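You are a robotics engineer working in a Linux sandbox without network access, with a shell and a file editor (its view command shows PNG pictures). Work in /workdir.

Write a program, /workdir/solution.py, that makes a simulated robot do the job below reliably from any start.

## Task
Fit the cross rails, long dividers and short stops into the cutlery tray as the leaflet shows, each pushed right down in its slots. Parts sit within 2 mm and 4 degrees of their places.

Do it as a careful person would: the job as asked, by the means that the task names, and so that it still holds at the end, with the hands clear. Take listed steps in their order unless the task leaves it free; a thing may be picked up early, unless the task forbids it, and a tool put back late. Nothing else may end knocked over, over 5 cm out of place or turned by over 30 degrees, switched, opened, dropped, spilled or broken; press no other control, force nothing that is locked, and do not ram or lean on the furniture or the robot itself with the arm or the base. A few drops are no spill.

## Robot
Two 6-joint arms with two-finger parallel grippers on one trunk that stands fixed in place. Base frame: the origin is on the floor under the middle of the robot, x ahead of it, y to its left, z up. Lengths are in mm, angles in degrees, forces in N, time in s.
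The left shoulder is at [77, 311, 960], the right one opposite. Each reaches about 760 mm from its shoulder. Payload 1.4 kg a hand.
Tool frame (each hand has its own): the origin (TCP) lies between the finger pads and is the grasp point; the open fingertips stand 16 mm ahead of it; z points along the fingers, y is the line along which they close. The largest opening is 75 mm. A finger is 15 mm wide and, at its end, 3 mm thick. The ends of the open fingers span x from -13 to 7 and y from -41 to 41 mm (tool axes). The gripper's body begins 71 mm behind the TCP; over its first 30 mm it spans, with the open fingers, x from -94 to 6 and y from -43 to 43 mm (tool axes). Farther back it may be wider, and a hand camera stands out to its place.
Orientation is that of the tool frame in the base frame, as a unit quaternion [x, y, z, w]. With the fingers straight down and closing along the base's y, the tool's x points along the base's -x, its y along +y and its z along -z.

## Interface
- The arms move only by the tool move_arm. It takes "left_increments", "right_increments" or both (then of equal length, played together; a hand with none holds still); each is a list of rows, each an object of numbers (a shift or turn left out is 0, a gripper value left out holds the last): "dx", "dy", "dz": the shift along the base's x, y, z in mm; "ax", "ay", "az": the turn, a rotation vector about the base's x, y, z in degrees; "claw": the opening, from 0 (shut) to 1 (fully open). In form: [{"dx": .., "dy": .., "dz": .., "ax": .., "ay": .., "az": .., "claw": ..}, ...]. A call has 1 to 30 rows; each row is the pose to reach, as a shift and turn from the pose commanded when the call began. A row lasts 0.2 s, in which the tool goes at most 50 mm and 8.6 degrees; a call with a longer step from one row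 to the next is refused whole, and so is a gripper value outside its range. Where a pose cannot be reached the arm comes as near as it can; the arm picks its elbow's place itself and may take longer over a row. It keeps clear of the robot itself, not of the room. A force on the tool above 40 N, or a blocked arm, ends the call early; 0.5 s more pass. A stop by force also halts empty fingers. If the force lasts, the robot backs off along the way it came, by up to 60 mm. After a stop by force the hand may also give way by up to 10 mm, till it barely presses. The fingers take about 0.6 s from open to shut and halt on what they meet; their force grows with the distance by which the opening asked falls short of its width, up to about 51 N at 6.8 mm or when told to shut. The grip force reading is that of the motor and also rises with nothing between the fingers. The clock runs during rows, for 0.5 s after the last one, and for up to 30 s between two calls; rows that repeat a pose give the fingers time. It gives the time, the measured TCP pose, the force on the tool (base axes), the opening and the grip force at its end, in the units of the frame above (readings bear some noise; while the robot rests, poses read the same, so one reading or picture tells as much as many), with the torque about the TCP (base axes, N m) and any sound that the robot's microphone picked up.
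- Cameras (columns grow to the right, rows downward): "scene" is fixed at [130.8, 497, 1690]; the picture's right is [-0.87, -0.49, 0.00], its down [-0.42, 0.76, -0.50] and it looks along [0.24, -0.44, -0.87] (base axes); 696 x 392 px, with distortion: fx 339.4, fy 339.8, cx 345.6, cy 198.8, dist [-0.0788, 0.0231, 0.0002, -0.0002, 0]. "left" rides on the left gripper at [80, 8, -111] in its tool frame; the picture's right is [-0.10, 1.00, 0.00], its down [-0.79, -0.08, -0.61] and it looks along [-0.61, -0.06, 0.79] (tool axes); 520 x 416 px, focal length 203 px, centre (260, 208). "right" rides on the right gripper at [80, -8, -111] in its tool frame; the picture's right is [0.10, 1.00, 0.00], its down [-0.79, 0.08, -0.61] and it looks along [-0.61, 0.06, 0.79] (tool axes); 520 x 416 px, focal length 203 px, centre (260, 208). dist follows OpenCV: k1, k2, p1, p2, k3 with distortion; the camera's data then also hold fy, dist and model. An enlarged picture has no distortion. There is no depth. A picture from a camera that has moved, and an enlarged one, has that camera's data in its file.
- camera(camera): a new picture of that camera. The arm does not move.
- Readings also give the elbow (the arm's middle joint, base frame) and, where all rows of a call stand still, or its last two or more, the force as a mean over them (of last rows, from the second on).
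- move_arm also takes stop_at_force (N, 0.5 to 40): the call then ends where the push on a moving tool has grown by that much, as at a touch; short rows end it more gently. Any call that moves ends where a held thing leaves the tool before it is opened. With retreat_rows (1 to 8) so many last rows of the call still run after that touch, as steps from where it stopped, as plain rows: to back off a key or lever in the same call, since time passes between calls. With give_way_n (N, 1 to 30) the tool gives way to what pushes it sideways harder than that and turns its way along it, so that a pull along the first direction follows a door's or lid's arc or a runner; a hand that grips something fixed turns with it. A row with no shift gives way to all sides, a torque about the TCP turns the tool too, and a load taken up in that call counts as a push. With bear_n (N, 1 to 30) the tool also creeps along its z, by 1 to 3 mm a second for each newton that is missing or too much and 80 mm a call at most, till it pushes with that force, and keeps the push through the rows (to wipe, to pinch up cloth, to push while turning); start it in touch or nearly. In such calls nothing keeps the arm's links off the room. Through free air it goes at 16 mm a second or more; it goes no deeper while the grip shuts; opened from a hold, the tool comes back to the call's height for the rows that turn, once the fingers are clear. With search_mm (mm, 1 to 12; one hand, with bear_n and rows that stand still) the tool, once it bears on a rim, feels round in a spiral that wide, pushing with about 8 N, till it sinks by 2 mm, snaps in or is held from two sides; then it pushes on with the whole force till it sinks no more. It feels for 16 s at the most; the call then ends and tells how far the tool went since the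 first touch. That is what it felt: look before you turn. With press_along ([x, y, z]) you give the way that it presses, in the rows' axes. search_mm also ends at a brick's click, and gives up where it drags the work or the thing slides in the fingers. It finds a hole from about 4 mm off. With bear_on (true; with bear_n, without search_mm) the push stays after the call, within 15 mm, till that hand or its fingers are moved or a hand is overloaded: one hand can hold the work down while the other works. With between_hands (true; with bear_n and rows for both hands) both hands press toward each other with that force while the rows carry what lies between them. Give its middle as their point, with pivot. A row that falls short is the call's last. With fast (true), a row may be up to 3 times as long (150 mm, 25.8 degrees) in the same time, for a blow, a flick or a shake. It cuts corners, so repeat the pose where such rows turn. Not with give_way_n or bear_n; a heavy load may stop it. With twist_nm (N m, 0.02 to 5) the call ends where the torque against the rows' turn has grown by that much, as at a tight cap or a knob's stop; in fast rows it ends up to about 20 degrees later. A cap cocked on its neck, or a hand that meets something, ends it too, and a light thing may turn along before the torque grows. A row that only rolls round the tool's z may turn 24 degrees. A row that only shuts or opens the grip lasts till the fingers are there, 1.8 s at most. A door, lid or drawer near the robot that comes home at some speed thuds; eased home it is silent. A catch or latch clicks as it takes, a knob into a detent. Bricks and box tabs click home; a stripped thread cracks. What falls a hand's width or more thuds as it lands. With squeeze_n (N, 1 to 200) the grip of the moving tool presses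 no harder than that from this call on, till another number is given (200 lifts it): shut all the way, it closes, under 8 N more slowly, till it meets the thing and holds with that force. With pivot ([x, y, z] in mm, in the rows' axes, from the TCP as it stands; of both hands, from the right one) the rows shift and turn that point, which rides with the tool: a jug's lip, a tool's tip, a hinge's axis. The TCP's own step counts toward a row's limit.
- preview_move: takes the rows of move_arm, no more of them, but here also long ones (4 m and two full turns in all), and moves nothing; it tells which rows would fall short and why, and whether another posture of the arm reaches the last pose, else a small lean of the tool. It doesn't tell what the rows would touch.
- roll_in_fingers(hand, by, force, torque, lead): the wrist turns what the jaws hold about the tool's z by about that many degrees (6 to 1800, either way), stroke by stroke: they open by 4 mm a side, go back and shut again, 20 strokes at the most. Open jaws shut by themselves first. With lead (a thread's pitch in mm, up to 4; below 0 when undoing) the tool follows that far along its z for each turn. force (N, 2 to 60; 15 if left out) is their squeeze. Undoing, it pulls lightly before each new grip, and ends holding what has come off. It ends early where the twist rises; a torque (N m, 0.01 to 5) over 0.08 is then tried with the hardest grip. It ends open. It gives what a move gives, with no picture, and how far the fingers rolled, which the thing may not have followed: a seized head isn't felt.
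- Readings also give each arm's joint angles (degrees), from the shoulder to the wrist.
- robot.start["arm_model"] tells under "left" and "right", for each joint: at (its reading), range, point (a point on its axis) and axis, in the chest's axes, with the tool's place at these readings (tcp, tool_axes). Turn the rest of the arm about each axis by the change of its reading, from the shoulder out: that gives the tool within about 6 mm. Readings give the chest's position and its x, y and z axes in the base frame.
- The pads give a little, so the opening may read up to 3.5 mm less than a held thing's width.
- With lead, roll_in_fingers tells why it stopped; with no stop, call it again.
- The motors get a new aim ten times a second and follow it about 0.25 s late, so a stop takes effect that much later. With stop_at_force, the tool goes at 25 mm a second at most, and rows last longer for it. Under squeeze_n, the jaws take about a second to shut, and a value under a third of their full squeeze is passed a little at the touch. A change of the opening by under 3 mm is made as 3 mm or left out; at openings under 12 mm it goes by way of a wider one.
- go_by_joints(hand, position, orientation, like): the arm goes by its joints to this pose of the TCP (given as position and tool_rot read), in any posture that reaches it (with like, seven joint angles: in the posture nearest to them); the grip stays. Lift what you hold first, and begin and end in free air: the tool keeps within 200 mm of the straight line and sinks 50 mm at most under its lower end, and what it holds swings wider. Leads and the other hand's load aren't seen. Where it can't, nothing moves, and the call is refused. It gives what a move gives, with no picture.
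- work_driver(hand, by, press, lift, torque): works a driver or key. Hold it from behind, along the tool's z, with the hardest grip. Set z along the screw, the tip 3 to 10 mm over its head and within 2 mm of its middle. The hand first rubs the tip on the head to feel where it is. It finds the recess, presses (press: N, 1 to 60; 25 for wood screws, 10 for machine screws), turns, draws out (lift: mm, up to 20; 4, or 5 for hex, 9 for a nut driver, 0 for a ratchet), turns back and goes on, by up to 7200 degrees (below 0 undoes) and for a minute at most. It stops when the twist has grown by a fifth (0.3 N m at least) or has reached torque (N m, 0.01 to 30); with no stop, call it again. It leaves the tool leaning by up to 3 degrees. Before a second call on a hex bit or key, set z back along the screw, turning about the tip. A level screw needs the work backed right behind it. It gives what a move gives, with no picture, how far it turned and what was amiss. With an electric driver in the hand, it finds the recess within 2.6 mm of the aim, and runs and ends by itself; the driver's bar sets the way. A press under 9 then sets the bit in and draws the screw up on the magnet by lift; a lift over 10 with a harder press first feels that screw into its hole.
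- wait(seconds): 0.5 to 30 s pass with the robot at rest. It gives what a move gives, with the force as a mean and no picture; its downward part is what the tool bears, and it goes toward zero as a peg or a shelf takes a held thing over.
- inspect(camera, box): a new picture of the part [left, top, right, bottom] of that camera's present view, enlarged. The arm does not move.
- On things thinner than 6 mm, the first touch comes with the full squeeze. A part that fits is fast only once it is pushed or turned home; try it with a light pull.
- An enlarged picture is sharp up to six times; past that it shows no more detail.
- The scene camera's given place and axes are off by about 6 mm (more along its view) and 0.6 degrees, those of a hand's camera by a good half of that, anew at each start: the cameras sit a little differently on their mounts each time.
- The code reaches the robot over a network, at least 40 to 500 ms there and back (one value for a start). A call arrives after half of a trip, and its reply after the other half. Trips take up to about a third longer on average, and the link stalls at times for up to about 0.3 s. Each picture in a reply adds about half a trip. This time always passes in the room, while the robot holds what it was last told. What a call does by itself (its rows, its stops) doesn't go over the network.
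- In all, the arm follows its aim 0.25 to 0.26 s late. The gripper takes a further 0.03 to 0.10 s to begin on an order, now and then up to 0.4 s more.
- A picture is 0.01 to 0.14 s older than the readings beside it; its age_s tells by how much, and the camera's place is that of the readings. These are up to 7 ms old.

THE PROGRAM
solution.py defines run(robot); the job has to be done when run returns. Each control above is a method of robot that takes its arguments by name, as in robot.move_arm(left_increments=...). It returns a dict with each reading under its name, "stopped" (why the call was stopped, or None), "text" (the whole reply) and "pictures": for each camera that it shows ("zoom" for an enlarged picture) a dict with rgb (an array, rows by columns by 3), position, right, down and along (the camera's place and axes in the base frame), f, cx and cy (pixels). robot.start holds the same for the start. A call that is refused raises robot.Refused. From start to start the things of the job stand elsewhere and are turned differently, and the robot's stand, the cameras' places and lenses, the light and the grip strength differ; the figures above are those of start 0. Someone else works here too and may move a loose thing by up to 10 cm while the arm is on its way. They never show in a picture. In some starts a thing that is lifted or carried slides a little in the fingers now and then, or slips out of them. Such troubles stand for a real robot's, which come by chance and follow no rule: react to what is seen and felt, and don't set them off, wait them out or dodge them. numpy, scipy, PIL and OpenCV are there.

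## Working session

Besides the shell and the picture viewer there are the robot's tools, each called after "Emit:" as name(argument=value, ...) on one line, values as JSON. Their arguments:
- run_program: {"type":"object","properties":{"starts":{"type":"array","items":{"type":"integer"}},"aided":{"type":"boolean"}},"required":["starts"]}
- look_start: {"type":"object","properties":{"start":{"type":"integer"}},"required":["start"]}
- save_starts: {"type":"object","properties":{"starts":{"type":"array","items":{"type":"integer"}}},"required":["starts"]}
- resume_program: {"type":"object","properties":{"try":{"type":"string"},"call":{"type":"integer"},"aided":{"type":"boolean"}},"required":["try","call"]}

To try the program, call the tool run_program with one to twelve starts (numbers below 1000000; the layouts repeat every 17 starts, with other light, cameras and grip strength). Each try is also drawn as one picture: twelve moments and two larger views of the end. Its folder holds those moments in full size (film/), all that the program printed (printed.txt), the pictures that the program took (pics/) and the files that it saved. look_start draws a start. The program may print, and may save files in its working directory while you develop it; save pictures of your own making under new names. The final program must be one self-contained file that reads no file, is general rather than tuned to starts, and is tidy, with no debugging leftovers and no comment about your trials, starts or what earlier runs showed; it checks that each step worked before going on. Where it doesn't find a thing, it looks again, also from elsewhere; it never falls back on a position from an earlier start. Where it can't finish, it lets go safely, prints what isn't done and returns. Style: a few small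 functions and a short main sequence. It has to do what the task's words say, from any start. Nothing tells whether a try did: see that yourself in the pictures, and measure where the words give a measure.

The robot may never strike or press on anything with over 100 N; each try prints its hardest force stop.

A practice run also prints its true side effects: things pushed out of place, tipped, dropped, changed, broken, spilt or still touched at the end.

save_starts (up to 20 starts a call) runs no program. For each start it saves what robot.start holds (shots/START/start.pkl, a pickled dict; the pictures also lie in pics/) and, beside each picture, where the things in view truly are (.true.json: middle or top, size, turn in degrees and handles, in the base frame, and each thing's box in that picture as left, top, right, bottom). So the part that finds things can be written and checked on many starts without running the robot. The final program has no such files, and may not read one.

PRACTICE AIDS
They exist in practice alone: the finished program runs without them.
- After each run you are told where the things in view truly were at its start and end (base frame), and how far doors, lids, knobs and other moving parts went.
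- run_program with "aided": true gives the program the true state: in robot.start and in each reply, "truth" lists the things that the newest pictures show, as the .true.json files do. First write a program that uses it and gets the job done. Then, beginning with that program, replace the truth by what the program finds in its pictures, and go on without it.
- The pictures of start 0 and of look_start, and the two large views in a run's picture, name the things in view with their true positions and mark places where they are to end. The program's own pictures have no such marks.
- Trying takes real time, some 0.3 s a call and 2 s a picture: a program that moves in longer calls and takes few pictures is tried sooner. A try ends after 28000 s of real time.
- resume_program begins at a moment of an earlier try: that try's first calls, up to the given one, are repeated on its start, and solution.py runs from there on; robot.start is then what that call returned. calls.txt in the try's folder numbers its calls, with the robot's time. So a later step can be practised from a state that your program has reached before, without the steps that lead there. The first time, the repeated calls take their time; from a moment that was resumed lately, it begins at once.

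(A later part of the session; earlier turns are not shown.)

```bash
cd /workdir/dev; cat src/d_cell.py src/d_survey.py src/e_plan.py
```

```text
SAFE_Z = TABLE_Z + 78
# From where a hand seeks the tray (x, y toward its own side, z, heading, lean), and spots round the tray to look down on.
POSTS = ((300, 250, 1060, -25, 15), (330, 80, 1080, -20, 10), (300, 300, 1060, 10, 15), (240, 180, 1080, -45, 0))
SPOTS = ((0, -240), (0, 200), (-80, -290), (-80, 270), (60, -200), (60, 170), (0, -380), (0, 360), (-180, -100), (-180, 100))


def viewpoint(arm, target, heading, lean, distance):
    """The tool pose at which the camera has the target in the free part of its picture."""
    tool = hand_pose((0, 0, 0), heading, lean)
    return pose(target - apply(tool @ arm.mount, distance * unit(np.array([0, -0.45, 1])))) @ tool


def reachable(arm, tools):
    """Those of these poses that are in free air and well within reach, each with its joint angles."""
    found = []
    for tool in tools:
        points = apply(tool, hand_points(FULL_OPENING))
        if points[:, 2].min() > SAFE_Z + 30 and points[:, 0].min() > 160:
            joints, miss = arm.solve(tool, arm.zero, margin=12)
            if miss < 1:
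                found.append((tool, joints))
    return found


def viewpoints(arm, target, distances):
    bearing = np.degrees(np.arctan2(*(target - arm.pivots[0])[1::-1]))
    return reachable(arm, [viewpoint(arm, target, bearing + turn, lean, distance)
                           for distance, lean, turn in product(distances, (0, 15, 30), (0, -40, 40, -80, 80))])


class Cell:
    """What is known of the tray and the parts, and the arms that look at them."""

    def __init__(self, robot):
        self.arms = [Arm(robot, side) for side in ('left', 'right')]
        self.tray, self.loose, self.done, self.missed = None, [], [], []

    @property
    def fitted(self):
        return [self.tray] + self.done

    @property
    def things(self):
        return self.fitted + self.loose

    @property
    def middle(self):
        return raised(self.tray.pose, 50)[:3, 3]

    @property
    def ahead(self):
        """The tray's pose, with x away from the robot."""
        return self.tray.pose @ WAYS_ROUND[int(self.tray.pose[0, 0] < 0)]

    def besides(self, part):
        return [thing for thing in self.things if thing is not part]

    def empty(self, shape):
        return [seat for seat in SEATS[shape] if not any(part.seat is seat for part in self.done)]

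    def lacks(self, shape):
        return len(self.empty(shape)) > sum(part.shape is shape for part in self.loose)

    def tick_off(self, part, seat):
        part.pose, part.seat = self.tray.pose @ seat, seat
        self.done.append(part)

    def other(self, arm):
        return self.arms[arm is self.arms[0]]

    def look(self, arm, *enlarged):
        return arm.picture(*enlarged).hide(self.other(arm).lumps())

    def move_tray(self, motion):
        for thing in self.fitted:
            thing.pose = motion @ thing.pose

    def travel(self, arm, tool, opening=None):
        """Up, across and down."""
        points = np.vstack(hand_lumps(arm.opening) + ([apply(arm.hold, arm.held.shape.points)] if arm.held else []))
        rise, fall = (SAFE_Z - apply(end, points)[:, 2].min() for end in (arm.tool, tool))
        if rise > 5:
            arm.move(raised(arm.tool, rise), speed=120)
        arm.correct(inv(arm.fix))
        arm.move(*([raised(tool, fall)] if fall > 5 else []), tool, opening=opening, pause=2)

    def park(self, arm):
        self.travel(arm, hand_pose((270, 420 * arm.sign, TABLE_Z + 250), 0))

    def make_room(self, worker, *tools):
        """Park the idle arm if it is near the way of the working one through these poses."""
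        idle = self.other(worker)
        tree = cKDTree(np.vstack(idle.lumps()))
        joints = np.linspace(*[worker.solve(tool, worker.zero)[0] for tool in (tools[0], tools[-1])], 4)
        if min(tree.query(np.vstack(worker.lumps(q)))[0].min() for q in joints) < 80:
            self.park(idle)

    def stand_by(self, arm, part):
        """Put an empty hand where it is clear of the other arm and faces the part."""
        lumps = self.other(arm).lumps()
        tree, middle = cKDTree(np.vstack(lumps)), part.points.mean(0)

        def cost(option):
            tool, joints = option
            view = View(arm.lens, tool @ arm.mount).hide(lumps)
            sight = middle - view.eye[:3, 3]
            end_on = (unit(sight[:2]) @ part.pose[:2, 0]) ** 2
            room = tree.query(np.vstack(arm.lumps(joints)))[0].min()
            beyond = apply(inv(self.ahead) @ tool, PALM)[:, 0].max() - 150
            return (8 * (1 - view.shows(part)) + 6 * end_on + max(0, 90 - room) / 5 + max(0, beyond) / 10
                    + np.linalg.norm(sight) / 150 + np.abs(joints - arm.joints).max() / 100)

        options = reachable(arm, [viewpoint(arm, (middle + self.middle) / 2, -arm.sign * heading, lean, distance)
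                                  for heading, lean, distance in product(range(-15, 120, 15), (20, 33, 45), (290, 360, 450))])
        tool, joints = min(options or [(arm.tool, arm.joints)], key=cost)
        debug('post', tool=twist(tool)[:3], heading=yaw(tool @ DOWN), joints=joints, cost=cost((tool, joints)), options=len(options))
        if np.abs(joints - arm.joints).max() > 3:
            self.travel(arm, tool, FULL_OPENING)

    def place_eye(self, arm, view, doubt):
        """Correct the arm's pose, which is off by up to doubt degrees, by where its camera sees the tray."""
        stride, spread = np.degrees(3 / view.focal), np.array((2, 2, 2, 0.5, 0.5, 0.5)) * doubt
        lattice = (0, 0, 4 * doubt, doubt + 0.5, doubt + 0.5, doubt - 1), (1, 1, 15, stride, stride, 2.5)
        share, motion = match([view], self.fitted, self.things, view.eye, spread, *lattice)
        if share > 0.4:
            view.eye = inv(motion) @ view.eye
            share, motion = match([view], self.fitted, self.things, view.eye, spread)
            view.eye = inv(motion) @ view.eye
        debug('eye', view, self.fitted, self.things, share=share, moved=gap(arm.tool, view.eye @ inv(arm.mount)))
        if share > 0.68:
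            arm.correct(view.eye @ inv(arm.eye))
        view.eye = arm.eye
        return share > 0.68

    def follow_tray(self, arm, view):
        """As place_eye, for an arm at rest in free air: a shift along the table counts as the tray's."""
        fix = arm.fix
        if not self.place_eye(arm, view, 2):
            return False
        shift = on_table(fix @ inv(arm.fix) @ self.tray.pose) @ inv(self.tray.pose)
        self.move_tray(shift)
        arm.correct(shift)
        view.eye = arm.eye
        return True

    def seek_tray(self, arm):
        """Look far round its last place for a tray that was moved."""
        view = self.look(arm)
        share, motion = match([view], self.fitted, self.things, self.tray.pose, (4, 4, 2, 0.5, 0.5, 1),
                              (105, 105, 0, 0, 0, 20), (5, 5, 1, 1, 1, 2.5))
        debug('seek', share=share, moved=twist(inv(self.tray.pose) @ motion @ self.tray.pose))
        if share > 0.6:
            self.move_tray(on_table(motion @ self.tray.pose) @ inv(self.tray.pose))

    def observe(self, arm, part):
        """An enlarged view of a part and the tray from an empty hand, as a list that is empty if the tray is not in it."""
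        middle = apply(part.pose, (0, 0, part.shape.size[2] / 3))
        times = 1.28 * np.linalg.norm(arm.eye[:3, 3] - middle) / (part.shape.size[0] / 2 + 100)
        view = self.look(arm, middle, max(1.2, times))
        if self.follow_tray(arm, view):
            return [view]
        self.seek_tray(arm)
        return [view] if self.follow_tray(arm, view) else []

    def see_again(self, part, views):
        """As see_part, for a part that lies about as it was last seen. Its notches look alike, so it is sought far lengthwise."""
        spread = (3, 3, 3, 2, 2, 2) if part.strayed else (3, 3, 2, 0.3, 0.3, 1)
        reach = (max(12, part.shape.size[0] / 5), 9, 3 + 6 * part.strayed, 0, 0, 2)
        return self.see_part(part, views, part.pose, spread, reach, (2, 1.5, 3, 1, 1, 1))

    def see_part(self, part, views, frame, spread, *lattice):
        """Move the part to where the views show it; gives the share of its edges that fit."""
        share, motion = match(views, [part], self.things, frame, spread, *lattice)
        before = part.pose
        if share > 0.3:
            part.pose = motion @ part.pose
            share, motion = match(views, [part], self.things, frame, np.array(spread) / 3)
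        part.pose = motion @ part.pose if share > 0.4 else before
        for view in views:
            debug('part', view, [part], self.things, share=share, moved=twist(inv(frame) @ part.pose @ inv(before) @ frame))
        return share
LOOK_ALIKES = {RAIL: [(0, 0, 0), (180, 0, 0)],
               DIVIDER: [(0, 0, 0), (180, 0, 0), (0, 180, 0), (0, 0, 180)],
               STOP: [(0, pitch, 0) for pitch in (0, 90, 180, 270)]}


def find_tray(cell, arm):
    """Look from post to post for the tray; gives the joint angles and the true camera pose where it was seen."""
    for x, y, z, heading, lean in POSTS:
        cell.travel(arm, hand_pose((x, y * arm.sign, z), heading * arm.sign, lean), FULL_OPENING)
        view = arm.picture()
        arm.find_fingers(view)
        view.eye = arm.eye
        seen = locate_tray(view)
        if seen is not None:
            cell.tray = cell.tray or Thing(TRAY, on_table(seen))
            seen = seen @ WAYS_ROUND[int(seen[:3, 0] @ cell.tray.pose[:3, 0] < 0)]
            return arm.joints, cell.tray.pose @ inv(seen) @ view.eye
    raise Trouble(f'the {arm.side} camera does not find the tray')


def calibrate(cell, arm):
    """Look at the tray from well-spread postures and fit the arm's model to what the camera saw; gives the views."""
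    sightings, views = [find_tray(cell, arm)], []
    arm.calibrate(sightings)
    options = viewpoints(arm, cell.middle, (260, 330))
    while options and len(sightings) < 5:
        distances = [min(np.linalg.norm(joints - seen) for seen, _ in sightings) for _, joints in options]
        cell.travel(arm, options.pop(np.argmax(distances))[0])
        view = arm.picture()
        arm.find_fingers(view)
        view.eye = arm.eye
        if cell.place_eye(arm, view, 5):
            sightings.append((arm.joints, view.eye))
            views.append(view)
            misses = arm.calibrate(sightings)
            debug('miss', joints=arm.joints, miss=misses, offsets=arm.offsets, base=twist(arm.base))
            if misses.max() > 5:
                sightings.pop(misses.argmax())
                arm.calibrate(sightings)
        else:
            sightings = [find_tray(cell, arm)]
            arm.calibrate(sightings)
    return views


def find_parts(cell, views, shape):
    """Add the parts of this shape that near views show well to the loose ones."""
    def fitted(part, place, near):
        part.pose, turn = place, 200 / shape.size[0]
        lattice = (shape.size[0] / 5, 8, 4, 0, 0, 3 * turn), (3, 2, 4, 1, 1, turn)
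        share = cell.see_part(part, near, place, (3, 3, 3, 0.3, 0.3, turn), *lattice)
        debug('found', name=shape.name, share=share, views=len(near), at=twist(part.pose), err=find_error(cell, part))
        return Fit(share, part.pose)

    for place in part_places(views, shape, cell.tray):
        others, part = cell.things, Thing(shape, place @ WAYS_ROUND[int(place[:3, 0] @ cell.tray.pose[:3, 0] < 0)])
        if cell.lacks(shape) and clearances(part.points, others).min() > 1:
            near = [view for view in views if view.shows(part) > 0.6 and np.linalg.norm((view.eye - place)[:2, 3]) < 330]
            near = sorted(near, key=lambda view: np.linalg.norm((view.eye - place)[:2, 3]))[:2]
            cell.loose.append(part)
            best = fitted(part, part.pose, near)
            if shape is DIVIDER and best.share > 0.5:
                turned = fitted(part, best.pose @ HALF_TURN, near)
                best = turned if turned.share > best.share + 0.04 else best
            part.pose = best.pose
            if best.share < 0.6 or part.pose[2, 3] > FOOT_Z + 5 or clearances(part.points, others).min() < 0:
                cell.loose.remove(part)


def look_at(cell, target, distance=360, earlier=(), times=None):
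    """A view of the target from above and from elsewhere than the earlier ones, as a list that is empty if no hand gets there."""
    def cost(option):
        arm, tool = option
        eye = tool @ arm.mount
        apart = min([np.linalg.norm((eye - view.eye)[:3, 3]) for view in earlier] + [220])
        tray_seen = min(0.5, View(arm.lens, eye).shows(cell.tray))
        return np.linalg.norm(eye[:2, 3] - target[:2]) + np.linalg.norm(arm.pivots[0] - tool[:3, 3]) / 4 - 2 * apart - 800 * tray_seen

    aims = target, target + 90 * unit(cell.middle - target)
    options = [(arm, tool) for arm, aim in product(cell.arms, aims) for tool, _ in viewpoints(arm, aim, (distance,))]
    if not options:
        return []
    arm, tool = min(options, key=cost)
    cell.make_room(arm, arm.tool, tool)
    cell.travel(arm, tool, FULL_OPENING)
    view = cell.look(arm)
    if not cell.place_eye(arm, view, 2):
        cell.seek_tray(arm)
        cell.place_eye(arm, view, 2)
    return [cell.look(arm, target, times) if times else view]


def search(cell, shapes, views=()):
    """Look round the tray till the parts of these shapes are all found."""
    views = list(views)
    for spots in zip(SPOTS[::2], SPOTS[1::2]):
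        if any(map(cell.lacks, shapes)):
            views += [view for spot in spots for view in look_at(cell, apply(cell.ahead, (*spot, 40)))]
            for shape in filter(cell.lacks, SEATS if views else ()):
                find_parts(cell, views, shape)


def find_stray(cell, part, views, reach):
    """Add the part to the loose ones if the views show it, any way up, round its last place."""
    shape, last, others = part.shape, part.pose, cell.things
    middle, turns = pose((0, 0, shape.size[2] / 2)), np.degrees(2 / shape.size[[2, 0, 0]])

    def fitted(place, turn):
        part.pose, stride = place @ pose(turn=turn) @ inv(middle), np.r_[3, 3, 3, 3 * turns]
        share = cell.see_part(part, views, part.pose @ middle, 1.3 * stride, stride * (1 + shape.size[0] // 40, 1, 1, 1, 1, 1), stride)
        return Fit(share + 0.03 * min(0, clearances(part.points, others).min() + 2, part.points[:, 2].min() - TABLE_Z + 2), part.pose)

    places = stray_places(views, shape, others, last, reach)
    cell.loose.append(part)
    stayed = Fit(cell.see_again(part, views), part.pose)
    best = best_fit(fitted(place, turn) for place in places[:4] for turn in LOOK_ALIKES[shape])
    best = best_fit([fitted(best.pose @ middle, turn) for turn in LOOK_ALIKES[shape]])
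    debug('stayed', share=stayed.share, best=best.share)
    best = stayed if stayed.share > max(0.7, best.share - 0.06) else best
    part.pose = best.pose
    for view in views:
        debug('stray', view, [part], cell.things, share=best.share, at=twist(inv(cell.tray.pose) @ part.pose), err=stray_error(cell, part))
    if best.share < 0.7:
        part.pose = last
        cell.loose.remove(part)
    return best.share >= 0.7


def recover(cell, part):
    """Look for a part that is no longer where it should be. It may also have dropped into a seat."""
    cell.loose.remove(part)
    part.strayed, target, views = True, np.r_[part.points.mean(0)[:2], TABLE_Z + 30], []
    for reach, distance, times in ((35, 300, 1.6), (35, 240, 1.6), (90, 380, 1.3)):
        for _ in range(3):
            views += look_at(cell, target, distance, views[-3:], times)
        if views and find_stray(cell, part, views[-3:], reach):
            break
    for seat, way in product(cell.empty(part.shape), WAYS_ROUND):
        if np.linalg.norm(part.points - apply(cell.tray.pose @ seat @ way, part.shape.points), axis=1).max() < 3:
            cell.loose = [other for other in cell.loose if other is not part]
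            return cell.tick_off(part, seat)


def survey(cell):
    views = []
    for arm in cell.arms:
        cell.park(cell.other(arm))
        views += calibrate(cell, arm)
    search(cell, SEATS, views)
FACE_GRIPS = {RAIL: (-22, 15), DIVIDER: (-40, 22), STOP: (0, 18)}
EAR_GRIP = 4
PULL = 45

HANDOVER, AWKWARD, HOPELESS = 15, 50, 150
ODD_SPOTS = {RAIL: corners((-93, -70, -25, 25, 70, 93), 0, 0),
             DIVIDER: corners((-130, -65, -35, 20, 72, 130), 0, 0),
             STOP: corners((-10, 0, 10), 0, (-12, 0))}

# In the part's frame, pose is the tool's and away takes it clear; short is how far above its seat it has to let the part go.
Grip = namedtuple('Grip', 'pose width away short cost')
Plan = namedtuple('Plan', 'cost arm seat grip part take opening giver', defaults=(None,) * 7)
Shove = namedtuple('Shove', 'cost arm tool shift')
by_cost = attrgetter('cost')


def grips(shape):
    """The ways to hold a part near its top: by its faces, or a stop by its ears where the arm has to reach far."""
    along, depth = FACE_GRIPS[shape]
    for lean, flip in product(range(0, 50, 5), WAYS_ROUND):
        centring = depth * (np.tan(np.radians(lean)) - np.tan(np.radians(42 - lean))) / 2
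        faces = hand_pose((along + centring, 0, shape.size[2] - depth), 0, lean) @ pose((0, 0, -16))
        yield Grip(flip @ faces, shape.size[1], np.array([0, 0, depth + 14]), 0, lean / 8)
        if shape is STOP:
            ears = hand_pose((0, 0, shape.size[2] - EAR_GRIP), 90, lean) @ pose((-3.5, 0, -15.5))
            yield Grip(flip @ ears, shape.size[0], np.array([0, 0, EAR_GRIP + 14]), EAR_GRIP, 6 + lean / 8)


def odd_grips(shape):
    """The ways to hold a part that has fallen over: across any of its sides that the hand spans, from all round."""
    sides = [((0, 0, 0), shape.size[1]), ((90, 0, 0), shape.size[2])] + [((0, 0, 90), 44)] * (shape is STOP)
    for (across, width), spot, turn, flip, scant in product(sides, ODD_SPOTS[shape], range(0, 360, 15), WAYS_ROUND, (0, 2.5)):
        tips = pose(spot + (0, 0, shape.size[2] / 2), across) @ pose(turn=(0, turn, 0)) @ flip
        if abs(spot @ tips[:3, 1]) < 0.1 and (shape is STOP or abs(tips[0, 2]) < 0.75):
            deeper = shape.size[1] / 2 - 1 - 5 * abs(tips[1, 0]) - scant
            yield Grip(tips @ pose(np.subtract((0, 0, deeper), TIP)), width, -35 * tips[:3, 2], 0, (spot[0] / 50) ** 2 + 4 * scant)


def trunk_room(tool):
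    """How much nearer the robot lets the hand come to the beam that carries the arms, or to a shoulder."""
    x, y, z = apply(tool, hand_points(FULL_OPENING)).T
    beam = np.hypot((x - 135).clip(0), (z - 825).clip(0))
    shoulder = np.linalg.norm([x - 60, np.abs(y) - 300, (z - 960).clip(0)], axis=0)
    return min(beam.min() - 35, shoulder.min() - 70)


def strain(arm, tools, bend):
    """How awkward these poses are for the arm, which is at its best with the elbow bent, the wrist off its stops and the trunk clear."""
    cost, joints = 0, arm.zero
    for tool in tools:
        joints, miss = arm.solve(tool, joints)
        if miss > 0.5:
            return np.inf
        room = np.minimum(joints - arm.limits[:, 0], arm.limits[:, 1] - joints)
        near_trunk = max(0, 10 - trunk_room(arm.chain(joints)[0]))
        cost = max(cost, max(0, bend - joints[2]) ** 2 / 50 + ((12 - room[3:]).clip(0) ** 2).sum() / 10 + near_trunk ** 2 / 4)
    return cost


def crowding(tool, opening, things):
    points = apply(tool, hand_points(opening))
    room = np.minimum(clearances(points, things), points[:, 2] - TABLE_Z + 3)
    return max(0, 5 - room.min()) ** 2 / 2 + 2 * (room < 0).sum()


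def faces_outward(arm, tool):
    return tool[:2, 0] @ unit(tool[:2, 3] - arm.pivots[0, :2]) < 0.3


def seat_plans(cell, shape, seat):
    """The ways to hold a part while it goes into this seat, best first."""
    plans, staying = [], cell.fitted + [part for part in cell.loose if not part.strayed]
    for arm, grip in product(cell.arms, grips(shape)):
        tool = raised(cell.tray.pose @ seat @ grip.pose, 2 * grip.short)
        if faces_outward(arm, tool):
            cost = grip.cost + strain(arm, [tool, raised(tool, 60)], 70) + crowding(tool, grip.width + 14, staying)
            plans.append(Plan(cost, arm, seat, grip))
    return sorted(plans, key=by_cost)


def takes(plan):
    return [flip @ plan.grip.pose for flip in (WAYS_ROUND[:1] if plan.part.shape is DIVIDER else WAYS_ROUND)]


def distrust(cell, tool):
    return sum(12 for missed in cell.missed if np.linalg.norm(gap(missed, tool)) < 30)


def with_take(cell, plan, take, limit):
    """The plan, with the cost of taking its part from where it is in this way; infinite where it passes the limit."""
    tool = plan.part.pose @ take
    cost = plan.cost + distrust(cell, tool)
    if cost < limit and faces_outward(plan.arm, tool):
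        cost += strain(plan.arm, [tool, raised(tool, 45)], 50)
        if cost < limit:
            openings = [min(FULL_OPENING, plan.grip.width + room) for room in (22, 14, 8)]
            penalty, opening = min((crowding(tool, opening, cell.besides(plan.part)) + 1.8 * i, opening) for i, opening in enumerate(openings))
            return plan._replace(cost=cost + penalty, take=take, opening=opening)
    return plan._replace(cost=np.inf)


def best_plan(cell, part, seat, plans):
    """The best of these ways by which the part can also be taken from where it is."""
    best = Plan(HOPELESS, seat=seat, part=part)
    for plan in plans:
        plan = plan._replace(part=part)
        for take in takes(plan):
            best = min(best, with_take(cell, plan, take, best.cost), key=by_cost)
    return best


def match_parts(cell, shape):
    """Plans for the empty seats of this kind, as far as there are parts, with the least cost in all."""
    parts = [part for part in cell.loose if part.shape is shape]
    ways = [(seat, seat_plans(cell, shape, seat)) for seat in cell.empty(shape)]
    plans = [[best_plan(cell, part, *way) for part in parts] for way in ways]
    return [plans[i][j] for i, j in zip(*linear_sum_assignment([[plan.cost for plan in row] for row in plans]))]


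def hands_apart(giver, taker):
    """The room between two hands on one part, less a margin that grows toward their wrists."""
    giving, taking = (hand_points(plan.grip.width + 14) for plan in (giver, taker))
    distances = cKDTree(apply(giver.take, giving)).query(apply(taker.take, taking))[0]
    return (distances - 0.25 * np.linalg.norm(taking - TIP, axis=1)).min()


def meetings(cell, giver, taker):
    """Poses of the part over the tray at which each hand comes down on it from its own side."""
    first, second = giver.take[:3, 2], taker.take[:3, 2]
    down, across = unit(first + second), unit(first - second) * taker.arm.sign
    between = frame_of((giver.take + taker.take)[:3, 3] / 2, [np.cross(across, down), across, down])
    for heading, lean in product((0, -30, 30, -60, 60), (0, 30)):
        place = hand_pose(((cell.middle[0] + 380) / 2, cell.middle[1] / 2, SAFE_Z + 60), heading, lean) @ inv(between)
        yield raised(place, max(0, SAFE_Z + 10 - apply(place, giver.part.shape.points)[:, 2].min()))


def handover_plan(cell, direct):
    """The direct plan, or a better one in which the other hand picks the part up as it lies and passes it on."""
    best, part = direct, direct.part
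    givers = [with_take(cell, Plan(HANDOVER + grip.cost, arm, None, grip, part), grip.pose, direct.cost)
              for arm, grip in product(cell.arms, odd_grips(part.shape)) if (part.pose @ grip.pose)[2, 2] < -0.6]
    takers = [plan._replace(part=part) for seat in cell.empty(part.shape) for plan in seat_plans(cell, part.shape, seat)]
    takers = [plan._replace(take=take, opening=min(FULL_OPENING, plan.grip.width + 22)) for plan in takers for take in takes(plan)]
    pairs = [(giver, taker) for giver, taker in product(givers, takers)
             if giver.cost < direct.cost and giver.arm is not taker.arm and -0.6 < giver.take[:3, 2] @ taker.take[:3, 2] < 0.5]
    for giver, taker in sorted(pairs, key=lambda pair: pair[0].cost + pair[1].cost):
        if giver.cost + taker.cost > best.cost - 3:
            break
        cost = giver.cost + taker.cost + max(0, 6 - hands_apart(giver, taker)) ** 2
        for place in meetings(cell, giver, taker) if cost < best.cost else ():
            total = cost + strain(giver.arm, [place @ giver.take], 50)
            if total < best.cost:
                total += strain(taker.arm, [place @ raised(taker.take, height) for height in (0, 70)], 50)
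                best = min(best, taker._replace(cost=total, giver=giver._replace(seat=inv(cell.tray.pose) @ place)), key=by_cost)
    return best


def shoves(cell, part):
    """The ways to push a part lengthwise with the shut fingertips, costed also by how well it can be taken afterwards."""
    place, others, (length, _, height) = part.pose, cell.besides(part), part.shape.size
    for sign, distance in product((1, -1), (45, 80, 115)):
        shift = pose(sign * distance * place[:3, 0] * (1, 1, 0))
        part.pose = shift @ place
        swept = np.linspace(apply(place, part.shape.points), part.points, 5).reshape(-1, 3)
        free = clearances(swept, others).min() > -2.5 and apply(inv(cell.ahead), part.points)[:, 0].max() < 225
        after = next_plan(cell, part.shape).cost + distance / 20 if free else np.inf
        part.pose = place
        spots = apply(place, corners(-sign * (length / 2 + 10), 0, np.array((0.2, 0.5, 0.8)) * height)) - (0, 0, 1.5)
        for arm, spot, heading, lean in product(cell.arms, spots, range(-90, 91, 30), (0, 20, 40)):
            tool = hand_pose(np.maximum(spot, (0, -np.inf, TABLE_Z + 1.5)), heading, lean) @ pose(np.negative(TIP))
            cost = after + distrust(cell, tool) + crowding(tool, 0, cell.things) + crowding(shift @ tool, 0, others)
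            if cost < HOPELESS and faces_outward(arm, tool):
                yield Shove(cost + strain(arm, [raised(tool, 60), tool, shift @ tool], 50), arm, tool, shift)


def next_plan(cell, shape):
    """A part that strayed goes first, as it may lie in the way of the others."""
    plan = max(match_parts(cell, shape), key=lambda plan: plan.part.strayed, default=None)
    if not plan:
        raise Trouble(f'no {shape.name} is to be seen')
    return handover_plan(cell, plan) if plan.part.strayed or plan.cost > AWKWARD else plan


def too_far(cell, shape):
    """Whether the arms would reach these seats much better with the tray pulled toward the robot."""
    shift, costs = pose(-PULL * cell.ahead[:3, 0]), []
    for motion in (shift, inv(shift)):
        costs.append(max([plan.cost for plan in match_parts(cell, shape)], default=0))
        cell.move_tray(motion)
    return costs[0] > costs[1] + 10
```

```bash
cd /workdir/dev; cat src/f_skills.py src/g_main.py dbg.py inject.py exp8.py full.py
```

```text
RIM, EAR_LEDGE, PLAIN_LANE = 50, 12, 15
PRESS_ALONG = {RAIL: 35, DIVIDER: 70, STOP: 0}


def grasp(cell, plan):
    """Line the hand up with the part by sight, and shut it."""
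    arm, part, away, views = plan.arm, plan.part, plan.grip.away, []
    cell.missed.append(part.pose @ plan.take)
    if part.shape is STOP:
        cell.stand_by(arm, part)
        views = cell.observe(arm, part)
    cell.travel(arm, part.pose @ pose(70 * unit(away)) @ plan.take, FULL_OPENING)
    views.append(cell.look(arm))
    cell.place_eye(arm, views[-1], 2)
    if cell.see_again(part, views) < 0.5:
        raise Trouble(f'a {part.shape.name} is not where it was')
    arm.move(part.pose @ pose(away) @ plan.take, speed=100, opening=plan.opening, pause=2)
    if cell.see_part(part, [cell.look(arm)], part.pose, (0.5, 2, 0.7, 0.3, 0.3, 1), (0, 3, 0, 0, 0, 0), (1, 1.5, 1, 1, 1, 1)) < 0.4:
        raise Trouble(f'a {part.shape.name} is not under the hand')
    arm.move(part.pose @ plan.take, speed=60)
    if arm.settle(part.pose @ plan.take) > 5:
        raise Trouble(f'the hand does not get to a {part.shape.name}')
    arm.grip(0)
    debug('shut', miss=twist(inv(arm.tool) @ part.pose @ plan.take), w=arm.opening)
    if abs(arm.opening - plan.grip.width) > 3.5:
        raise Trouble(f'the fingers missed a {part.shape.name}')
    cell.missed.pop()
    arm.held, arm.hold = part, inv(arm.tool) @ part.pose @ plan.take @ inv(plan.grip.pose)


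def pick(cell, plan):
    """Take the part and lift it clear."""
    cell.make_room(plan.arm, raised(plan.part.pose @ plan.take, 60), raised(cell.tray.pose @ plan.seat @ plan.grip.pose, 70))
    grasp(cell, plan)
    plan.arm.move(raised(plan.arm.tool, 20), speed=50)


def hand_over(cell, plan):
    """One hand picks the part up as it lies and holds it out for the other to take by its top."""
    giver, part = plan.giver, plan.part
    cell.park(plan.arm)
    pick(cell, giver)
    cell.travel(giver.arm, cell.tray.pose @ giver.seat @ inv(giver.arm.hold))
    cell.stand_by(plan.arm, part)
    watch(cell, giver, 4)
    grasp(cell, plan)
    let_go(giver.arm, giver.grip.width + 20, -giver.arm.tool[:3, 2])
    cell.park(giver.arm)


def shove(cell, part):
    """Push a part that no hand gets round to where one does."""
    options = [option for option in shoves(cell, part) if option.cost < HOPELESS]
    part.shoves += 1
    if not options:
        return
    cost, arm, tool, shift = min(options, key=by_cost)
    debug('shove', shift=shift[:3, 3], spot=apply(inv(cell.tray.pose) @ tool, TIP), cost=cost, arm=arm.side, heading=yaw(tool @ DOWN), lean=np.degrees(np.arccos(-tool[2, 2])))
    cell.missed.append(tool)
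    cell.make_room(arm, arm.tool, tool)
    cell.travel(arm, raised(tool, 70), FULL_OPENING)
    cell.place_eye(arm, cell.look(arm), 2)
    arm.grip(0)
    arm.move(raised(tool, 20), tool, speed=60)
    arm.settle(tool)
    arm.move(shift @ tool, speed=40)
    arm.settle(shift @ tool, 4, 2)
    let_go(arm, 0)
    part.pose = shift @ part.pose


def offset(cell, plan):
    """Where the part is from its seat: lengthwise, and across and up at its two ends."""
    seen = inv(cell.tray.pose @ plan.seat) @ plan.part.pose
    ends = apply(seen, np.outer((-1, 1), (plan.part.shape.size[0] / 2, 0, 0)))
    return seen[0, 3], ends[:, 1], ends[:, 2]


def both_views(cell, plan, doubt):
    far, own = cell.observe(cell.other(plan.arm), plan.part), cell.look(plan.arm)
    if not cell.place_eye(plan.arm, own, doubt) and not far:
        raise Trouble('neither camera sees the tray')
    return [own] + far


def watch(cell, plan, doubt=1):
    """Look at the held part and the tray with both hands' cameras. The part can slide and swivel between the pads."""
    arm, part = plan.arm, plan.part
    slip = twist(arm.hold @ plan.grip.pose) * (1, 0, 1, 0, 1, 0)
    arm.hold = pose(slip[:3], slip[3:]) @ inv(plan.grip.pose)
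    views = both_views(cell, plan, doubt)
    part.pose = arm.tool @ arm.hold
    spread = (0.5 * doubt, 0.5, 0.5 * doubt, 0.25, 0.25 * doubt, 0.25)
    swivel = np.degrees(1 / np.linalg.norm(apply(arm.hold, part.shape.points)[:, ::2], axis=1).max())
    in_lane = part.shape is STOP and offset(cell, plan)[2].max() < RIM - 5
    for reach, stride in [(0, 2)] if in_lane else [(4 + 4 * doubt, 2), (54, 3)]:
        lattice = np.outer((reach, stride), (1, 0, 1, 0, swivel, 0)) + [[0], [1e-6]]
        if cell.see_part(part, views, arm.tool, spread, *lattice, 0.15) > 0.5 + doubt / 16:
            break
    arm.hold = inv(arm.tool) @ part.pose
    along, across, heights = offset(cell, plan)
    debug('state', x=along, y=across, h=heights, F=arm.force, slip=twist(arm.hold @ plan.grip.pose), err=true_error(cell, plan))
    return along, across, heights


def work(cell, plan, place, push, shake=(0, 0, 0), rows=28):
    """Aim the part at a place near its seat and push it, shaking it lengthwise, across and round the upright.

    place, push (force and moment about the middle of the part's foot) and shake are in the seat's frame."""
    arm = plan.arm
    debug('work', offset=twist(place), push=push, shake=shake)
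    place = cell.tray.pose @ plan.seat @ place
    tool = place @ inv(arm.hold)
    aims = []
    for phase in np.linspace(0, 2 * np.pi, rows if any(shake) else 1):
        along, across, turn = np.sin(phase * np.array((2, 1, 3))) * shake
        force, moment = np.add(push, (along, across, 0, 0, 0, turn)).reshape(2, 3) @ place[:3, :3].T
        aims.append(arm.aim_for(tool, np.r_[force, moment + np.cross(place[:3, 3] - tool[:3, 3], force)]))
    arm.play(arm.line(arm.aim, aims[0], 40) + aims[1:] + aims[-1:])


def set_down(cell, plan, ledge):
    """Line the part up just over this place in the seat's frame, where it meets a ledge, and lower it there."""
    arm = plan.arm
    for _ in range(3):
        tool = cell.tray.pose @ plan.seat @ raised(pose(ledge), 5) @ inv(arm.hold)
        arm.move(tool, speed=60)
        arm.settle(tool)
        along, across, heights = watch(cell, plan, 2)
        if abs(along - ledge[0]) < 1 and np.abs(across - ledge[1]).max() < 1 + ledge[1] / 5 and np.ptp(heights) < 2.5:
            break
    arm.play(arm.line(arm.aim, raised(arm.aim, max(-8, ledge[2] - 0.5 - heights.mean())), 30))


def enter_grooves(cell, plan):
    """Get a long part's near end into its groove, push it home lengthwise, then find the far groove."""
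    length, near = plan.part.shape.size[0], np.sign(plan.grip.pose[0, 0])
    ledge = (-1.5 * near, 0, RIM)
    set_down(cell, plan, ledge)
    work(cell, plan, pose(ledge), (0, 0, -3, 0, 0.3 * length * near, 0))
    for turn in range(6):
        along, across, heights = watch(cell, plan)
        if heights.max() < RIM - 3:
            return True
        if abs(along) > 4 or np.abs(across).max() > 5:
            return False
        force, dipped = 1.0 + 0.3 * turn, heights.min() < RIM - 2.5 and np.ptp(heights) > 0.7
        low = (-1, 1)[heights.argmin()] if dipped else -np.sign(along)
        dip = pose((0, 0, RIM - 3), (0, low * np.degrees(6 / length), 0))
        work(cell, plan, dip, ((0.7 + 0.8 * dipped) * low, 0, -3 - dipped, 0, 0, 0), (0, force, force * length * dipped))
    return False


def pass_ledge(cell, plan, ledge, shake):
    set_down(cell, plan, ledge)
    work(cell, plan, pose(ledge), (0, 0, -2.5, 0, 0, 0))
    for turn in range(5):
        along, across, heights = watch(cell, plan)
        if heights.mean() < ledge[2] - 2.5:
            return True
        if abs(along) > 4 or heights.mean() > ledge[2] + 5:
            return False
        work(cell, plan, pose(ledge), (0, 0, -3, 0, 0, 0), np.array(shake) * (1 + turn / 4))
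    return False


def enter_lane(cell, plan):
    """Get a stop's body between the lane's walls where they are plain, and then its ears into their notches."""
    return (pass_ledge(cell, plan, (0, PLAIN_LANE, RIM), (1.2, 0, 0))
            and sink(cell, plan, (0, PLAIN_LANE, EAR_LEDGE + 8))
            and pass_ledge(cell, plan, (0, 0, EAR_LEDGE), (0, 1.5, 120)))


def sink(cell, plan, goal=(0, 0, 0)):
    """Lower the part between its guides to this place in the seat's frame, shaking it where it catches."""
    left, stuck = offset(cell, plan)[2].mean() - goal[2], 0
    while left > 2.5 + goal[2] / 4 and stuck < 5:
        if stuck:
            force = 1.0 + 0.4 * stuck
            work(cell, plan, raised(pose(goal), left), (0, 0, -4, 0, 0, 0), (force, force, 100 * force))
        else:
            work(cell, plan, raised(pose(goal), max(0, left - 26)), (0, 0, -1 if goal[2] else -3, 0, 0, 0))
        before, left = left, watch(cell, plan)[2].mean() - goal[2]
        stuck = stuck + 1 if before - left < (4 if stuck else min(before, 26) - 7) else 0
    return stuck < 5


def insert(cell, plan):
    """Bring the held part as far down into its seat as the grip allows."""
    arm, is_stop = plan.arm, plan.part.shape is STOP
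    cell.travel(arm, cell.tray.pose @ plan.seat @ pose((0, PLAIN_LANE * is_stop, RIM + 22)) @ inv(arm.hold))
    cell.stand_by(cell.other(arm), plan.part)
    for _ in range(3):
        watch(cell, plan, 4)
        if plan.part.shape.size[2] - apply(inv(arm.hold), TIP)[2] < 8 and not plan.grip.short:
            raise Trouble(f'a {plan.part.shape.name} has slid down in the fingers')
        if (enter_lane if is_stop else enter_grooves)(cell, plan):
            if not plan.grip.short and sink(cell, plan):
                work(cell, plan, np.eye(4), (0, 0, -8, 0, 0, 0))
            return
        arm.move(arm.tool, raised(arm.tool, RIM + 15 - offset(cell, plan)[2].min()), speed=60)
    raise Trouble(f'a {plan.part.shape.name} does not go into its slots')


def let_go(arm, opening, away=(0, 0, 1)):
    arm.held = None
    arm.play(arm.line(arm.aim, arm.aim_for(arm.tool), 60))
    arm.grip(min(opening, FULL_OPENING))
    arm.move(pose(np.multiply(away, 55)) @ arm.tool, speed=100, pause=2)


def put_back(cell, plan, origin):
    """Set the held part down where it was taken from, or on the tray if that was the other hand."""
    arm = plan.arm
    place = cell.tray.pose @ raised(plan.seat, RIM) if plan.giver else origin @ plan.take @ inv(plan.grip.pose)
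    cell.travel(arm, raised(place, 25) @ inv(arm.hold))
    cell.place_eye(arm, cell.look(arm), 2)
    for height in (14, 2):
        arm.move(raised(place, height) @ inv(arm.hold), speed=40)
        arm.settle(raised(place, height) @ inv(arm.hold))
    arm.play(arm.line(arm.aim, raised(arm.aim, -8), 30))


def height_left(cell, plan):
    """How far the cameras see the freed part above its seat; infinite if it is not in or over its slots."""
    part, tilt = plan.part, np.degrees(3 / plan.part.shape.size[0])
    views = both_views(cell, plan, 3)
    part.pose = cell.tray.pose @ plan.seat
    share = cell.see_part(part, views, part.pose, (0.3, 0.3, 1, 0.3, tilt / 3, 0.2), (0, 0, 42, 0, 9 * tilt, 0), (1, 1, 1.5, 1, tilt, 1))
    along, across, heights = offset(cell, plan)
    debug('state', x=along, y=across, h=heights, home=share, err=true_error(cell, plan))
    return heights.max() if share > 0.5 else np.inf


def press(cell, plan):
    """Push the part's higher end down with the shut fingertips."""
    arm, shape, heights = plan.arm, plan.part.shape, offset(cell, plan)[2]
    tool = cell.tray.pose @ plan.seat @ plan.grip.pose
    top = apply(cell.tray.pose @ plan.seat, (PRESS_ALONG[shape] * (-1, 1)[heights.argmax()], 0, shape.size[2]))
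    tool = pose(top - apply(tool, TIP)) @ tool
    over = raised(tool, max(0, heights.max()) + 8)
    arm.move(raised(over, 25), opening=0, pause=4)
    arm.move(over, speed=60)
    arm.settle(over)
    aims = arm.line(arm.aim, arm.aim_for(tool), 30)
    arm.play(aims + arm.line(aims[-1], arm.aim_for(tool, np.array((0, 0, -7, 0, 0, 0))), 40))
    arm.move(tool, raised(over, 37), speed=100)
    arm.grip(FULL_OPENING)


def press_home(cell, plan):
    """Press the freed part while it is not seen right down."""
    height = height_left(cell, plan)
    for turn in range(3):
        if height > 1.5 or plan.grip.short and not turn:
            press(cell, plan)
            height = height_left(cell, plan)
    if height > 2:
        raise Trouble(f'a {plan.part.shape.name} is not seen right down in its slots')


def slide_tray(cell, distance):
    """Take the tray by its near wall and slide it away from the robot."""
    walls = [(arm, hand_pose((-145, 30 * arm.sign, 38), -90 * arm.sign, 10) @ pose((0, 0, -16))) for arm in cell.arms]
    arm, wall = min(walls, key=lambda pair: strain(pair[0], [cell.ahead @ pair[1]], 90))
    cell.park(cell.other(arm))
    cell.stand_by(arm, cell.tray)
    cell.observe(arm, cell.tray)
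    for height, opening in ((70, FULL_OPENING), (30, 34)):
        cell.travel(arm, raised(cell.ahead @ wall, height), opening)
        cell.place_eye(arm, cell.look(arm), 3)
    arm.move(cell.ahead @ wall, speed=60)
    if arm.settle(cell.ahead @ wall) < 5:
        arm.grip(0)
        before, goal = arm.tool, cell.ahead @ pose((distance, 0, -1)) @ wall
        debug('tray held', w=arm.opening, miss=gap(before, cell.ahead @ wall))
        arm.move(goal, speed=50)
        arm.settle(goal, 3, 2)
        cell.move_tray(on_table(arm.tool @ inv(before) @ cell.tray.pose) @ inv(cell.tray.pose))
    let_go(arm, 34)
    cell.stand_by(arm, cell.tray)
    cell.observe(arm, cell.tray)
    debug('tray slid', tray=twist(cell.tray.pose))
def fit(cell, plan):
    """One go at taking a part and seating it."""
    debug('=====', name=plan.part.shape.name, arm=plan.arm.side, cost=plan.cost, seat=plan.seat[:2, 3], width=plan.grip.width, lean=np.degrees(np.arccos(-plan.grip.pose[2, 2])), giver=plan.giver.grip.width if plan.giver else 0)
    (hand_over if plan.giver else pick)(cell, plan)
    insert(cell, plan)
    let_go(plan.arm, plan.grip.width + 16)
    press_home(cell, plan)
    cell.loose.remove(plan.part)
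    cell.tick_off(plan.part, plan.seat)


def free_hands(cell, plan, origin):
    """After a failed go, set the part down if it is still held, and open and lift the hands."""
    for step in filter(None, (plan, plan.giver)):
        if step.arm.held:
            with suppress(Trouble):
                put_back(cell, step, origin)
        let_go(step.arm, max(step.arm.opening, step.opening), unit(plan.part.pose[:3, :3] @ step.grip.away + (0, 0, 9)))
        if step.giver:
            cell.park(step.arm)


def try_plan(cell, plan):
    part, origin = plan.part, plan.part.pose
    if not plan.arm or part.strayed and plan.cost > AWKWARD + 25 * part.shoves:
        shove(cell, part)
        return recover(cell, part)
    try:
        fit(cell, plan)
    except Trouble as trouble:
        print(f'Trying again: {trouble}.')
        free_hands(cell, plan, origin)
        recover(cell, part)


def fill_seats(cell, shape):
    for _ in range(len(SEATS[shape]) + 8):
        search(cell, [shape])
        try_plan(cell, next_plan(cell, shape))
        if not cell.empty(shape):
            return
    raise Trouble(f'too many tries at a {shape.name}')


def fill_tray(cell):
    survey(cell)
    fill_seats(cell, RAIL)
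    fill_seats(cell, DIVIDER)
    pulled = too_far(cell, STOP)
    if pulled:
        slide_tray(cell, -PULL)
    try:
        fill_seats(cell, STOP)
    finally:
        if pulled:
            slide_tray(cell, PULL)


def run(robot):
    cell = Cell(robot)
    try:
        fill_tray(cell)
    except (Trouble, robot.Refused) as trouble:
        print(f'Stopped: {trouble}.')
    for arm in cell.arms:
        cell.park(arm)
    left = [f'{len(cell.empty(shape))} {shape.name}' for shape in SEATS if cell.empty(shape)]
    print('Not fitted: ' + ', '.join(left) if left else 'All nine parts are seated.')
import pickle
np.set_printoptions(precision=1, suppress=True, linewidth=220)
COUNT = [0]
LOGFILE = []
say = print


def log(*a):
    if not LOGFILE:
        LOGFILE.append(open('log.txt', 'w'))
    say(*a, file=LOGFILE[0], flush=True)


def print(*a):
    say(CALLS, *a)
    log(CALLS, 'SAID', *a)


LOG = []
DUMP = {}


def overlay(view, movers, things, scale=1.5):
    im = cv2.resize(view.rgb.astype(np.uint8)[:, :, ::-1], None, fx=scale, fy=scale, interpolation=cv2.INTER_CUBIC)
    _, pts, nor, st, _ = visible_edges(view, movers, things)
    if len(pts) == 0:
        return im
    px = view.project(pts)
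    g_, w = find_edges(view, px, nor, st, 2)
    for p, g, c in zip(px, g_, w):
        q = ((p + 0.5) * scale - 0.5) * 16
        cv2.circle(im, (int(q[0]), int(q[1])), 16, (0, 255, 0) if abs(g) < 1.2 and c > .1 else (255, 0, 255), -1, cv2.LINE_AA, 4)
    return im


def debug(tag, view=None, movers=None, things=None, **values):
    name = ''
    if view is not None:
        COUNT[0] += 1
        name = 'd%03d_%s.jpg' % (COUNT[0], tag)
        cv2.imwrite(name, overlay(view, movers, things))
        DUMP[COUNT[0]] = dict(call=view.call, eye=view.eye, free=np.packbits(view.free), movers=[things.index(m) for m in movers if m in things],
                              things=[(t.shape.name, t.pose) for t in things])
    log('[%d]' % CALLS[0], name or tag, *['%s=%s' % (k, np.round(v, 2) if not isinstance(v, str) else v) for k, v in values.items()])


CALLS = [0]


class Logged:
    def __init__(self, robot):
        self._robot, self.start, self.Refused, self.last = robot, robot.start, robot.Refused, robot.start
        self.truth = robot.start.get('truth')

    def __getattr__(self, name):
        def call(**kw):
            CALLS[0] += 1
            reply = getattr(self._robot, name)(**kw)
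            self.truth = reply.get('truth') or self.truth
            if reply.get('truth') and CALLS[0] < 60:
                SEEN.extend(t for t in truth_things(self.truth) if t.shape is not TRAY)
            if 'time' in reply:
                self.last = reply
                extra = [l for l in reply['text'].split('\n') if l and not l.startswith(('left_', 'right_', 'time', 'chest', 'truth')) and 'joints allow' not in l]
                if extra or reply['stopped']:
                    log('[%d] NOTE' % CALLS[0], reply['stopped'], extra)
            return reply
        return call


_play = Arm.play


def logged_play(self, aims, opening=None, **kw):
    before = (self.aim, self.reading)
    ok = _play(self, aims, opening, **kw)
    LOG.append((CALLS[0], self.side, before, np.array(aims), self.reading, self.joints, self.force, self.opening))
    return ok


Arm.play = logged_play


def truth_things(th):
    S = {'cutlery tray': (TRAY, 90), 'cross rail': (RAIL, 0), 'long divider': (DIVIDER, 90), 'short stop': (STOP, 0)}
    th = th['things'] if isinstance(th, dict) else th
    return [Thing(S[t['name']][0], pose((t['centre'][0], t['centre'][1], t['foot_top_z'][0]), (0, 0, t['yaw'] + S[t['name']][1]))) for t in th if t['name'] in S]


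_view = View.__init__


def view_init(self, picture, eye):
    _view(self, picture, eye)
    self.call = CALLS[0]


View.__init__ = view_init


ROBOT = []


def true_error(cell, plan):
    '''Estimated minus true middle of the part, in the seat's frame.'''
    th = ROBOT[0].truth if ROBOT else None
    if not th:
        return 0
    th = th['things'] if isinstance(th, dict) else th
    part = plan.part
    middle = apply(part.pose, (0, 0, part.shape.size[2] / 2))
    trays = [t for t in truth_things(th) if t.shape is TRAY]
    same = [t for t in th if t['name'] == part.shape.name]
    if not trays or not same:
        return 0
    true = min(same, key=lambda t: np.linalg.norm(t['centre'] - middle))
    tray = trays[0].pose
    if tray[:3, 0] @ cell.tray.pose[:3, 0] < 0:
        tray = tray @ pose(turn=(0, 0, 180))
    return np.r_[apply(inv(cell.tray.pose @ plan.seat), middle) - apply(inv(tray @ plan.seat), true['centre']), true['tilt']]


def guarded(main):
    def run(robot):
        robot = Logged(robot)
        ROBOT.append(robot)
        try:
            main(robot)
        finally:
            pickle.dump(LOG, open('log.pkl', 'wb'))
            pickle.dump(DUMP, open('dump.pkl', 'wb'))
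    return run


def find_error(cell, part):
    '''Estimated minus true pose of a loose part relative to the tray, in the part's frame.'''
    things = truth_things(ROBOT[0].truth) if ROBOT and ROBOT[0].truth else []
    trays = [t for t in things if t.shape is TRAY]
    SEEN.extend(t for t in things if t.shape is not TRAY)
    if trays:
        SEEN_TRAY[:] = trays
    same = [t for t in SEEN if t.shape is part.shape]
    if not SEEN_TRAY or not same:
        return 0
    mine = SEEN_TRAY[0].pose @ inv(cell.tray.pose) @ part.pose
    return twist(inv(min(same, key=lambda t: np.linalg.norm(t.pose[:3, 3] - mine[:3, 3])).pose) @ mine)


SEEN, SEEN_TRAY = [], []


def stray_error(cell, part):
    th = ROBOT[0].truth if ROBOT else None
    if not th:
        return 0
    th = th['things'] if isinstance(th, dict) else th
    trays = [t for t in truth_things(th) if t.shape is TRAY]
    same = [t for t in th if t['name'] == part.shape.name]
    if not trays or not same:
        return 0
    mine = trays[0].pose @ inv(cell.tray.pose) @ part.pose
    middle = apply(mine, (0, 0, part.shape.size[2] / 2))
    true = min(same, key=lambda t: np.linalg.norm(t['centre'] - middle))
    return np.r_[middle - true['centre'], np.degrees(np.arccos(mine[2, 2])), true['tilt']]
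# debug only: lets the held part go at a random row of its carry
RNG = []
FUSE = [None]
_play2 = Arm.play


def dropping_play(self, aims, opening=None):
    if self.held and FUSE[0] is not None:
        if len(aims) > FUSE[0]:
            k = FUSE[0]
            FUSE[0] = None
            rows = [dict(zip(('dx', 'dy', 'dz', 'ax', 'ay', 'az'), gap(self.aim, aim).tolist())) for aim in aims[:k + 3][:30]]
            rows[min(k, len(rows) - 1)]['claw'] = min(1, (self.opening + 14) / 75)
            reply = self.robot.move_arm(**{self.side + '_increments': rows})
            self.read(reply)
            self.aim = aims[len(rows) - 1]
            log('INJECTED drop at', np.round(twist(inv(CELL[0].tray.pose) @ self.held.pose)))
            name, self.held = self.held.shape.name, None
            _play2(self, [self.aim] * 4)
            raise Trouble(f'a {name} slipped out of the fingers')
        FUSE[0] -= len(aims)
    return _play2(self, aims, opening)


Arm.play = dropping_play
CELL = []
_cell = Cell.__init__


def cell_init(self, robot):
    _cell(self, robot)
    CELL.append(self)
    RNG.append(np.random.default_rng(int(abs(sum(robot.start['left_position']) * 1000))))


Cell.__init__ = cell_init
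# debug only: some parts get one deliberate drop
_fit = fit
CHANCE = 0.55


def fit(cell, plan):
    rng = RNG[0]
    FUSE[0] = None
    if not plan.part.strayed and rng.random() < CHANCE:
        FUSE[0] = int(rng.integers(4, 36) if rng.random() < 0.8 else rng.integers(36, 110))
    try:
        _fit(cell, plan)
    finally:
        FUSE[0] = None


run = guarded(run)
run = guarded(run)
```

```bash
cd /workdir/runs; ls | tail -20; grep -n "=====\|SAID\|INJECTED\|found\|NOTE" 025_start8/log.txt | cut -c1-260 | head -90
```

```text
021_start5
021_start9
022_start1
022_start5
022_start8
022_start9
023_start100
023_start101
023_start102
023_start103
023_start104
023_start105
023_start106
023_start115
024_start115
025_start123
025_start132
025_start5
025_start8
025_start9
57:[26] found name=cross rail share=0.9 views=2 at=[ 424.2 -155.6  743.7   -0.2    0.    -0.8] err=[ 0.9 -0.6 -1.3 -0.2  0.  -0.1]
60:[26] found name=cross rail share=0.89 views=2 at=[ 424.6 -115.1  744.1    0.     0.1   -0.7] err=[ 0.7 -0.1 -0.9  0.   0.1  0.1]
71:[26] found name=long divider share=0.79 views=2 at=[ 423.5 -196.1  743.3   -0.1   -0.1   -0.5] err=[ 0.7 -1.1 -1.7 -0.1 -0.1  0.2]
74:[26] found name=long divider share=0.72 views=2 at=[ 423.  -196.1  743.2   -0.3    0.2  179.5] err=[   0.1   -1.1   -1.8    0.3   -0.2 -179.8]
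77:[26] found name=long divider share=0.75 views=2 at=[ 423.2 -236.5  742.9   -0.2   -0.1   -0.6] err=[ 0.9 -1.5 -2.1 -0.2 -0.1  0.1]
80:[26] found name=long divider share=0.8 views=2 at=[ 423.  -236.6  743.    -0.2    0.5  179.4] err=[   0.7   -1.6   -2.     0.2   -0.5 -179.9]
82:[26] found name=long divider share=0.94 views=1 at=[ 427.7 -278.   739.4   -0.2   -0.    -0.6] err=[ 6.  -2.9 -5.6 -0.2 -0.   0.1]
84:[26] found name=long divider share=0.82 views=1 at=[ 428.1 -277.9  740.1   -0.     0.5  179.4] err=[   6.4   -2.9   -4.9    0.    -0.5 -179.8]
95:[26] found name=short stop share=0.89 views=2 at=[401.3 212.9 743.9   0.   -0.1 -91.2] err=[-0.5  0.  -1.1  0.  -0.  -0.5]
98:[26] found name=short stop share=0.89 views=2 at=[512.1 211.2 743.5  -0.1  -0.1  89.2] err=[ -0.4   0.8  -1.5   0.1  -0.2 180. ]
101:[26] found name=short stop share=0.89 views=2 at=[456.4 212.1 743.6  -0.   -0.1 -91.3] err=[-0.5  0.2 -1.4  0.  -0.  -0.5]
104:[26] found name=short stop share=0.86 views=2 at=[346.  213.3 744.6   0.    0.   88.9] err=[ -0.2  -0.3  -0.4  -0.    0.  179.7]
105:[26] ===== name=cross rail arm=right cost=0.0 seat=[-90.   0.] width=10.0 lean=0.0 giver=0
110:INJECTED drop at [ -13. -179.   72.   -0.    1.   10.]
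111:[38] SAID Trying again: a cross rail slipped out of the fingers.
153:[51] ===== name=cross rail arm=left cost=17.23 seat=[-90.   0.] width=10.0 lean=0.0 giver=22.0
209:[109] ===== name=cross rail arm=right cost=2.47 seat=[-10.   0.] width=10.0 lean=15.0 giver=0
255:[147] ===== name=long divider arm=left cost=24.23 seat=[ 0.  51.5] width=6.0 lean=30.0 giver=6.0
256:[150] NOTE None ["right hand out of reach, approached as far as the arm can: row 23 (row 23: the arm would meet the robot's body; short by 4.0 mm and 1.0 degrees)"]
261:INJECTED drop at [  21.  -92.  100.   -4.   -5. -122.]
262:[161] SAID Trying again: a long divider slipped out of the fingers.
405:[189] ===== name=long divider arm=left cost=17.04 seat=[ 0.  51.5] width=6.0 lean=15.0 giver=50.0
455:[243] ===== name=long divider arm=right cost=1.9 seat=[0. 0.] width=6.0 lean=15.0 giver=0
472:INJECTED drop at [-2. -6. 49. -1.  1.  0.]
473:[264] SAID Trying again: a long divider slipped out of the fingers.
545:[278] ===== name=long divider arm=right cost=0.62 seat=[  0.  -51.5] width=6.0 lean=5.0 giver=0
550:INJECTED drop at [   3. -319.   79.   -0.    1.    0.]
551:[289] SAID Trying again: a long divider slipped out of the fingers.
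765:[319] ===== name=long divider arm=left cost=19.54 seat=[  0.  -51.5] width=6.0 lean=15.0 giver=50.0
815:[377] ===== name=short stop arm=left cost=11.59 seat=[95.  77.2] width=6.0 lean=45.0 giver=0
829:INJECTED drop at [83. 78. 66. -0. -0. 90.]
830:[394] SAID Trying again: a short stop slipped out of the fingers.
902:[409] ===== name=short stop arm=right cost=3.98 seat=[ 50.  -77.2] width=6.0 lean=30.0 giver=0
962:[456] ===== name=short stop arm=left cost=11.26 seat=[95.  77.2] width=6.0 lean=45.0 giver=0
1032:[519] ===== name=short stop arm=left cost=4.49 seat=[50.  25.8] width=6.0 lean=35.0 giver=0
1040:INJECTED drop at [ 24. 174.  67.   1.   0.  90.]
1041:[534] SAID Trying again: a short stop slipped out of the fingers.
1113:[547] ===== name=short stop arm=left cost=11.25 seat=[ 95.  -25.8] width=56.0 lean=40.0 giver=0
```

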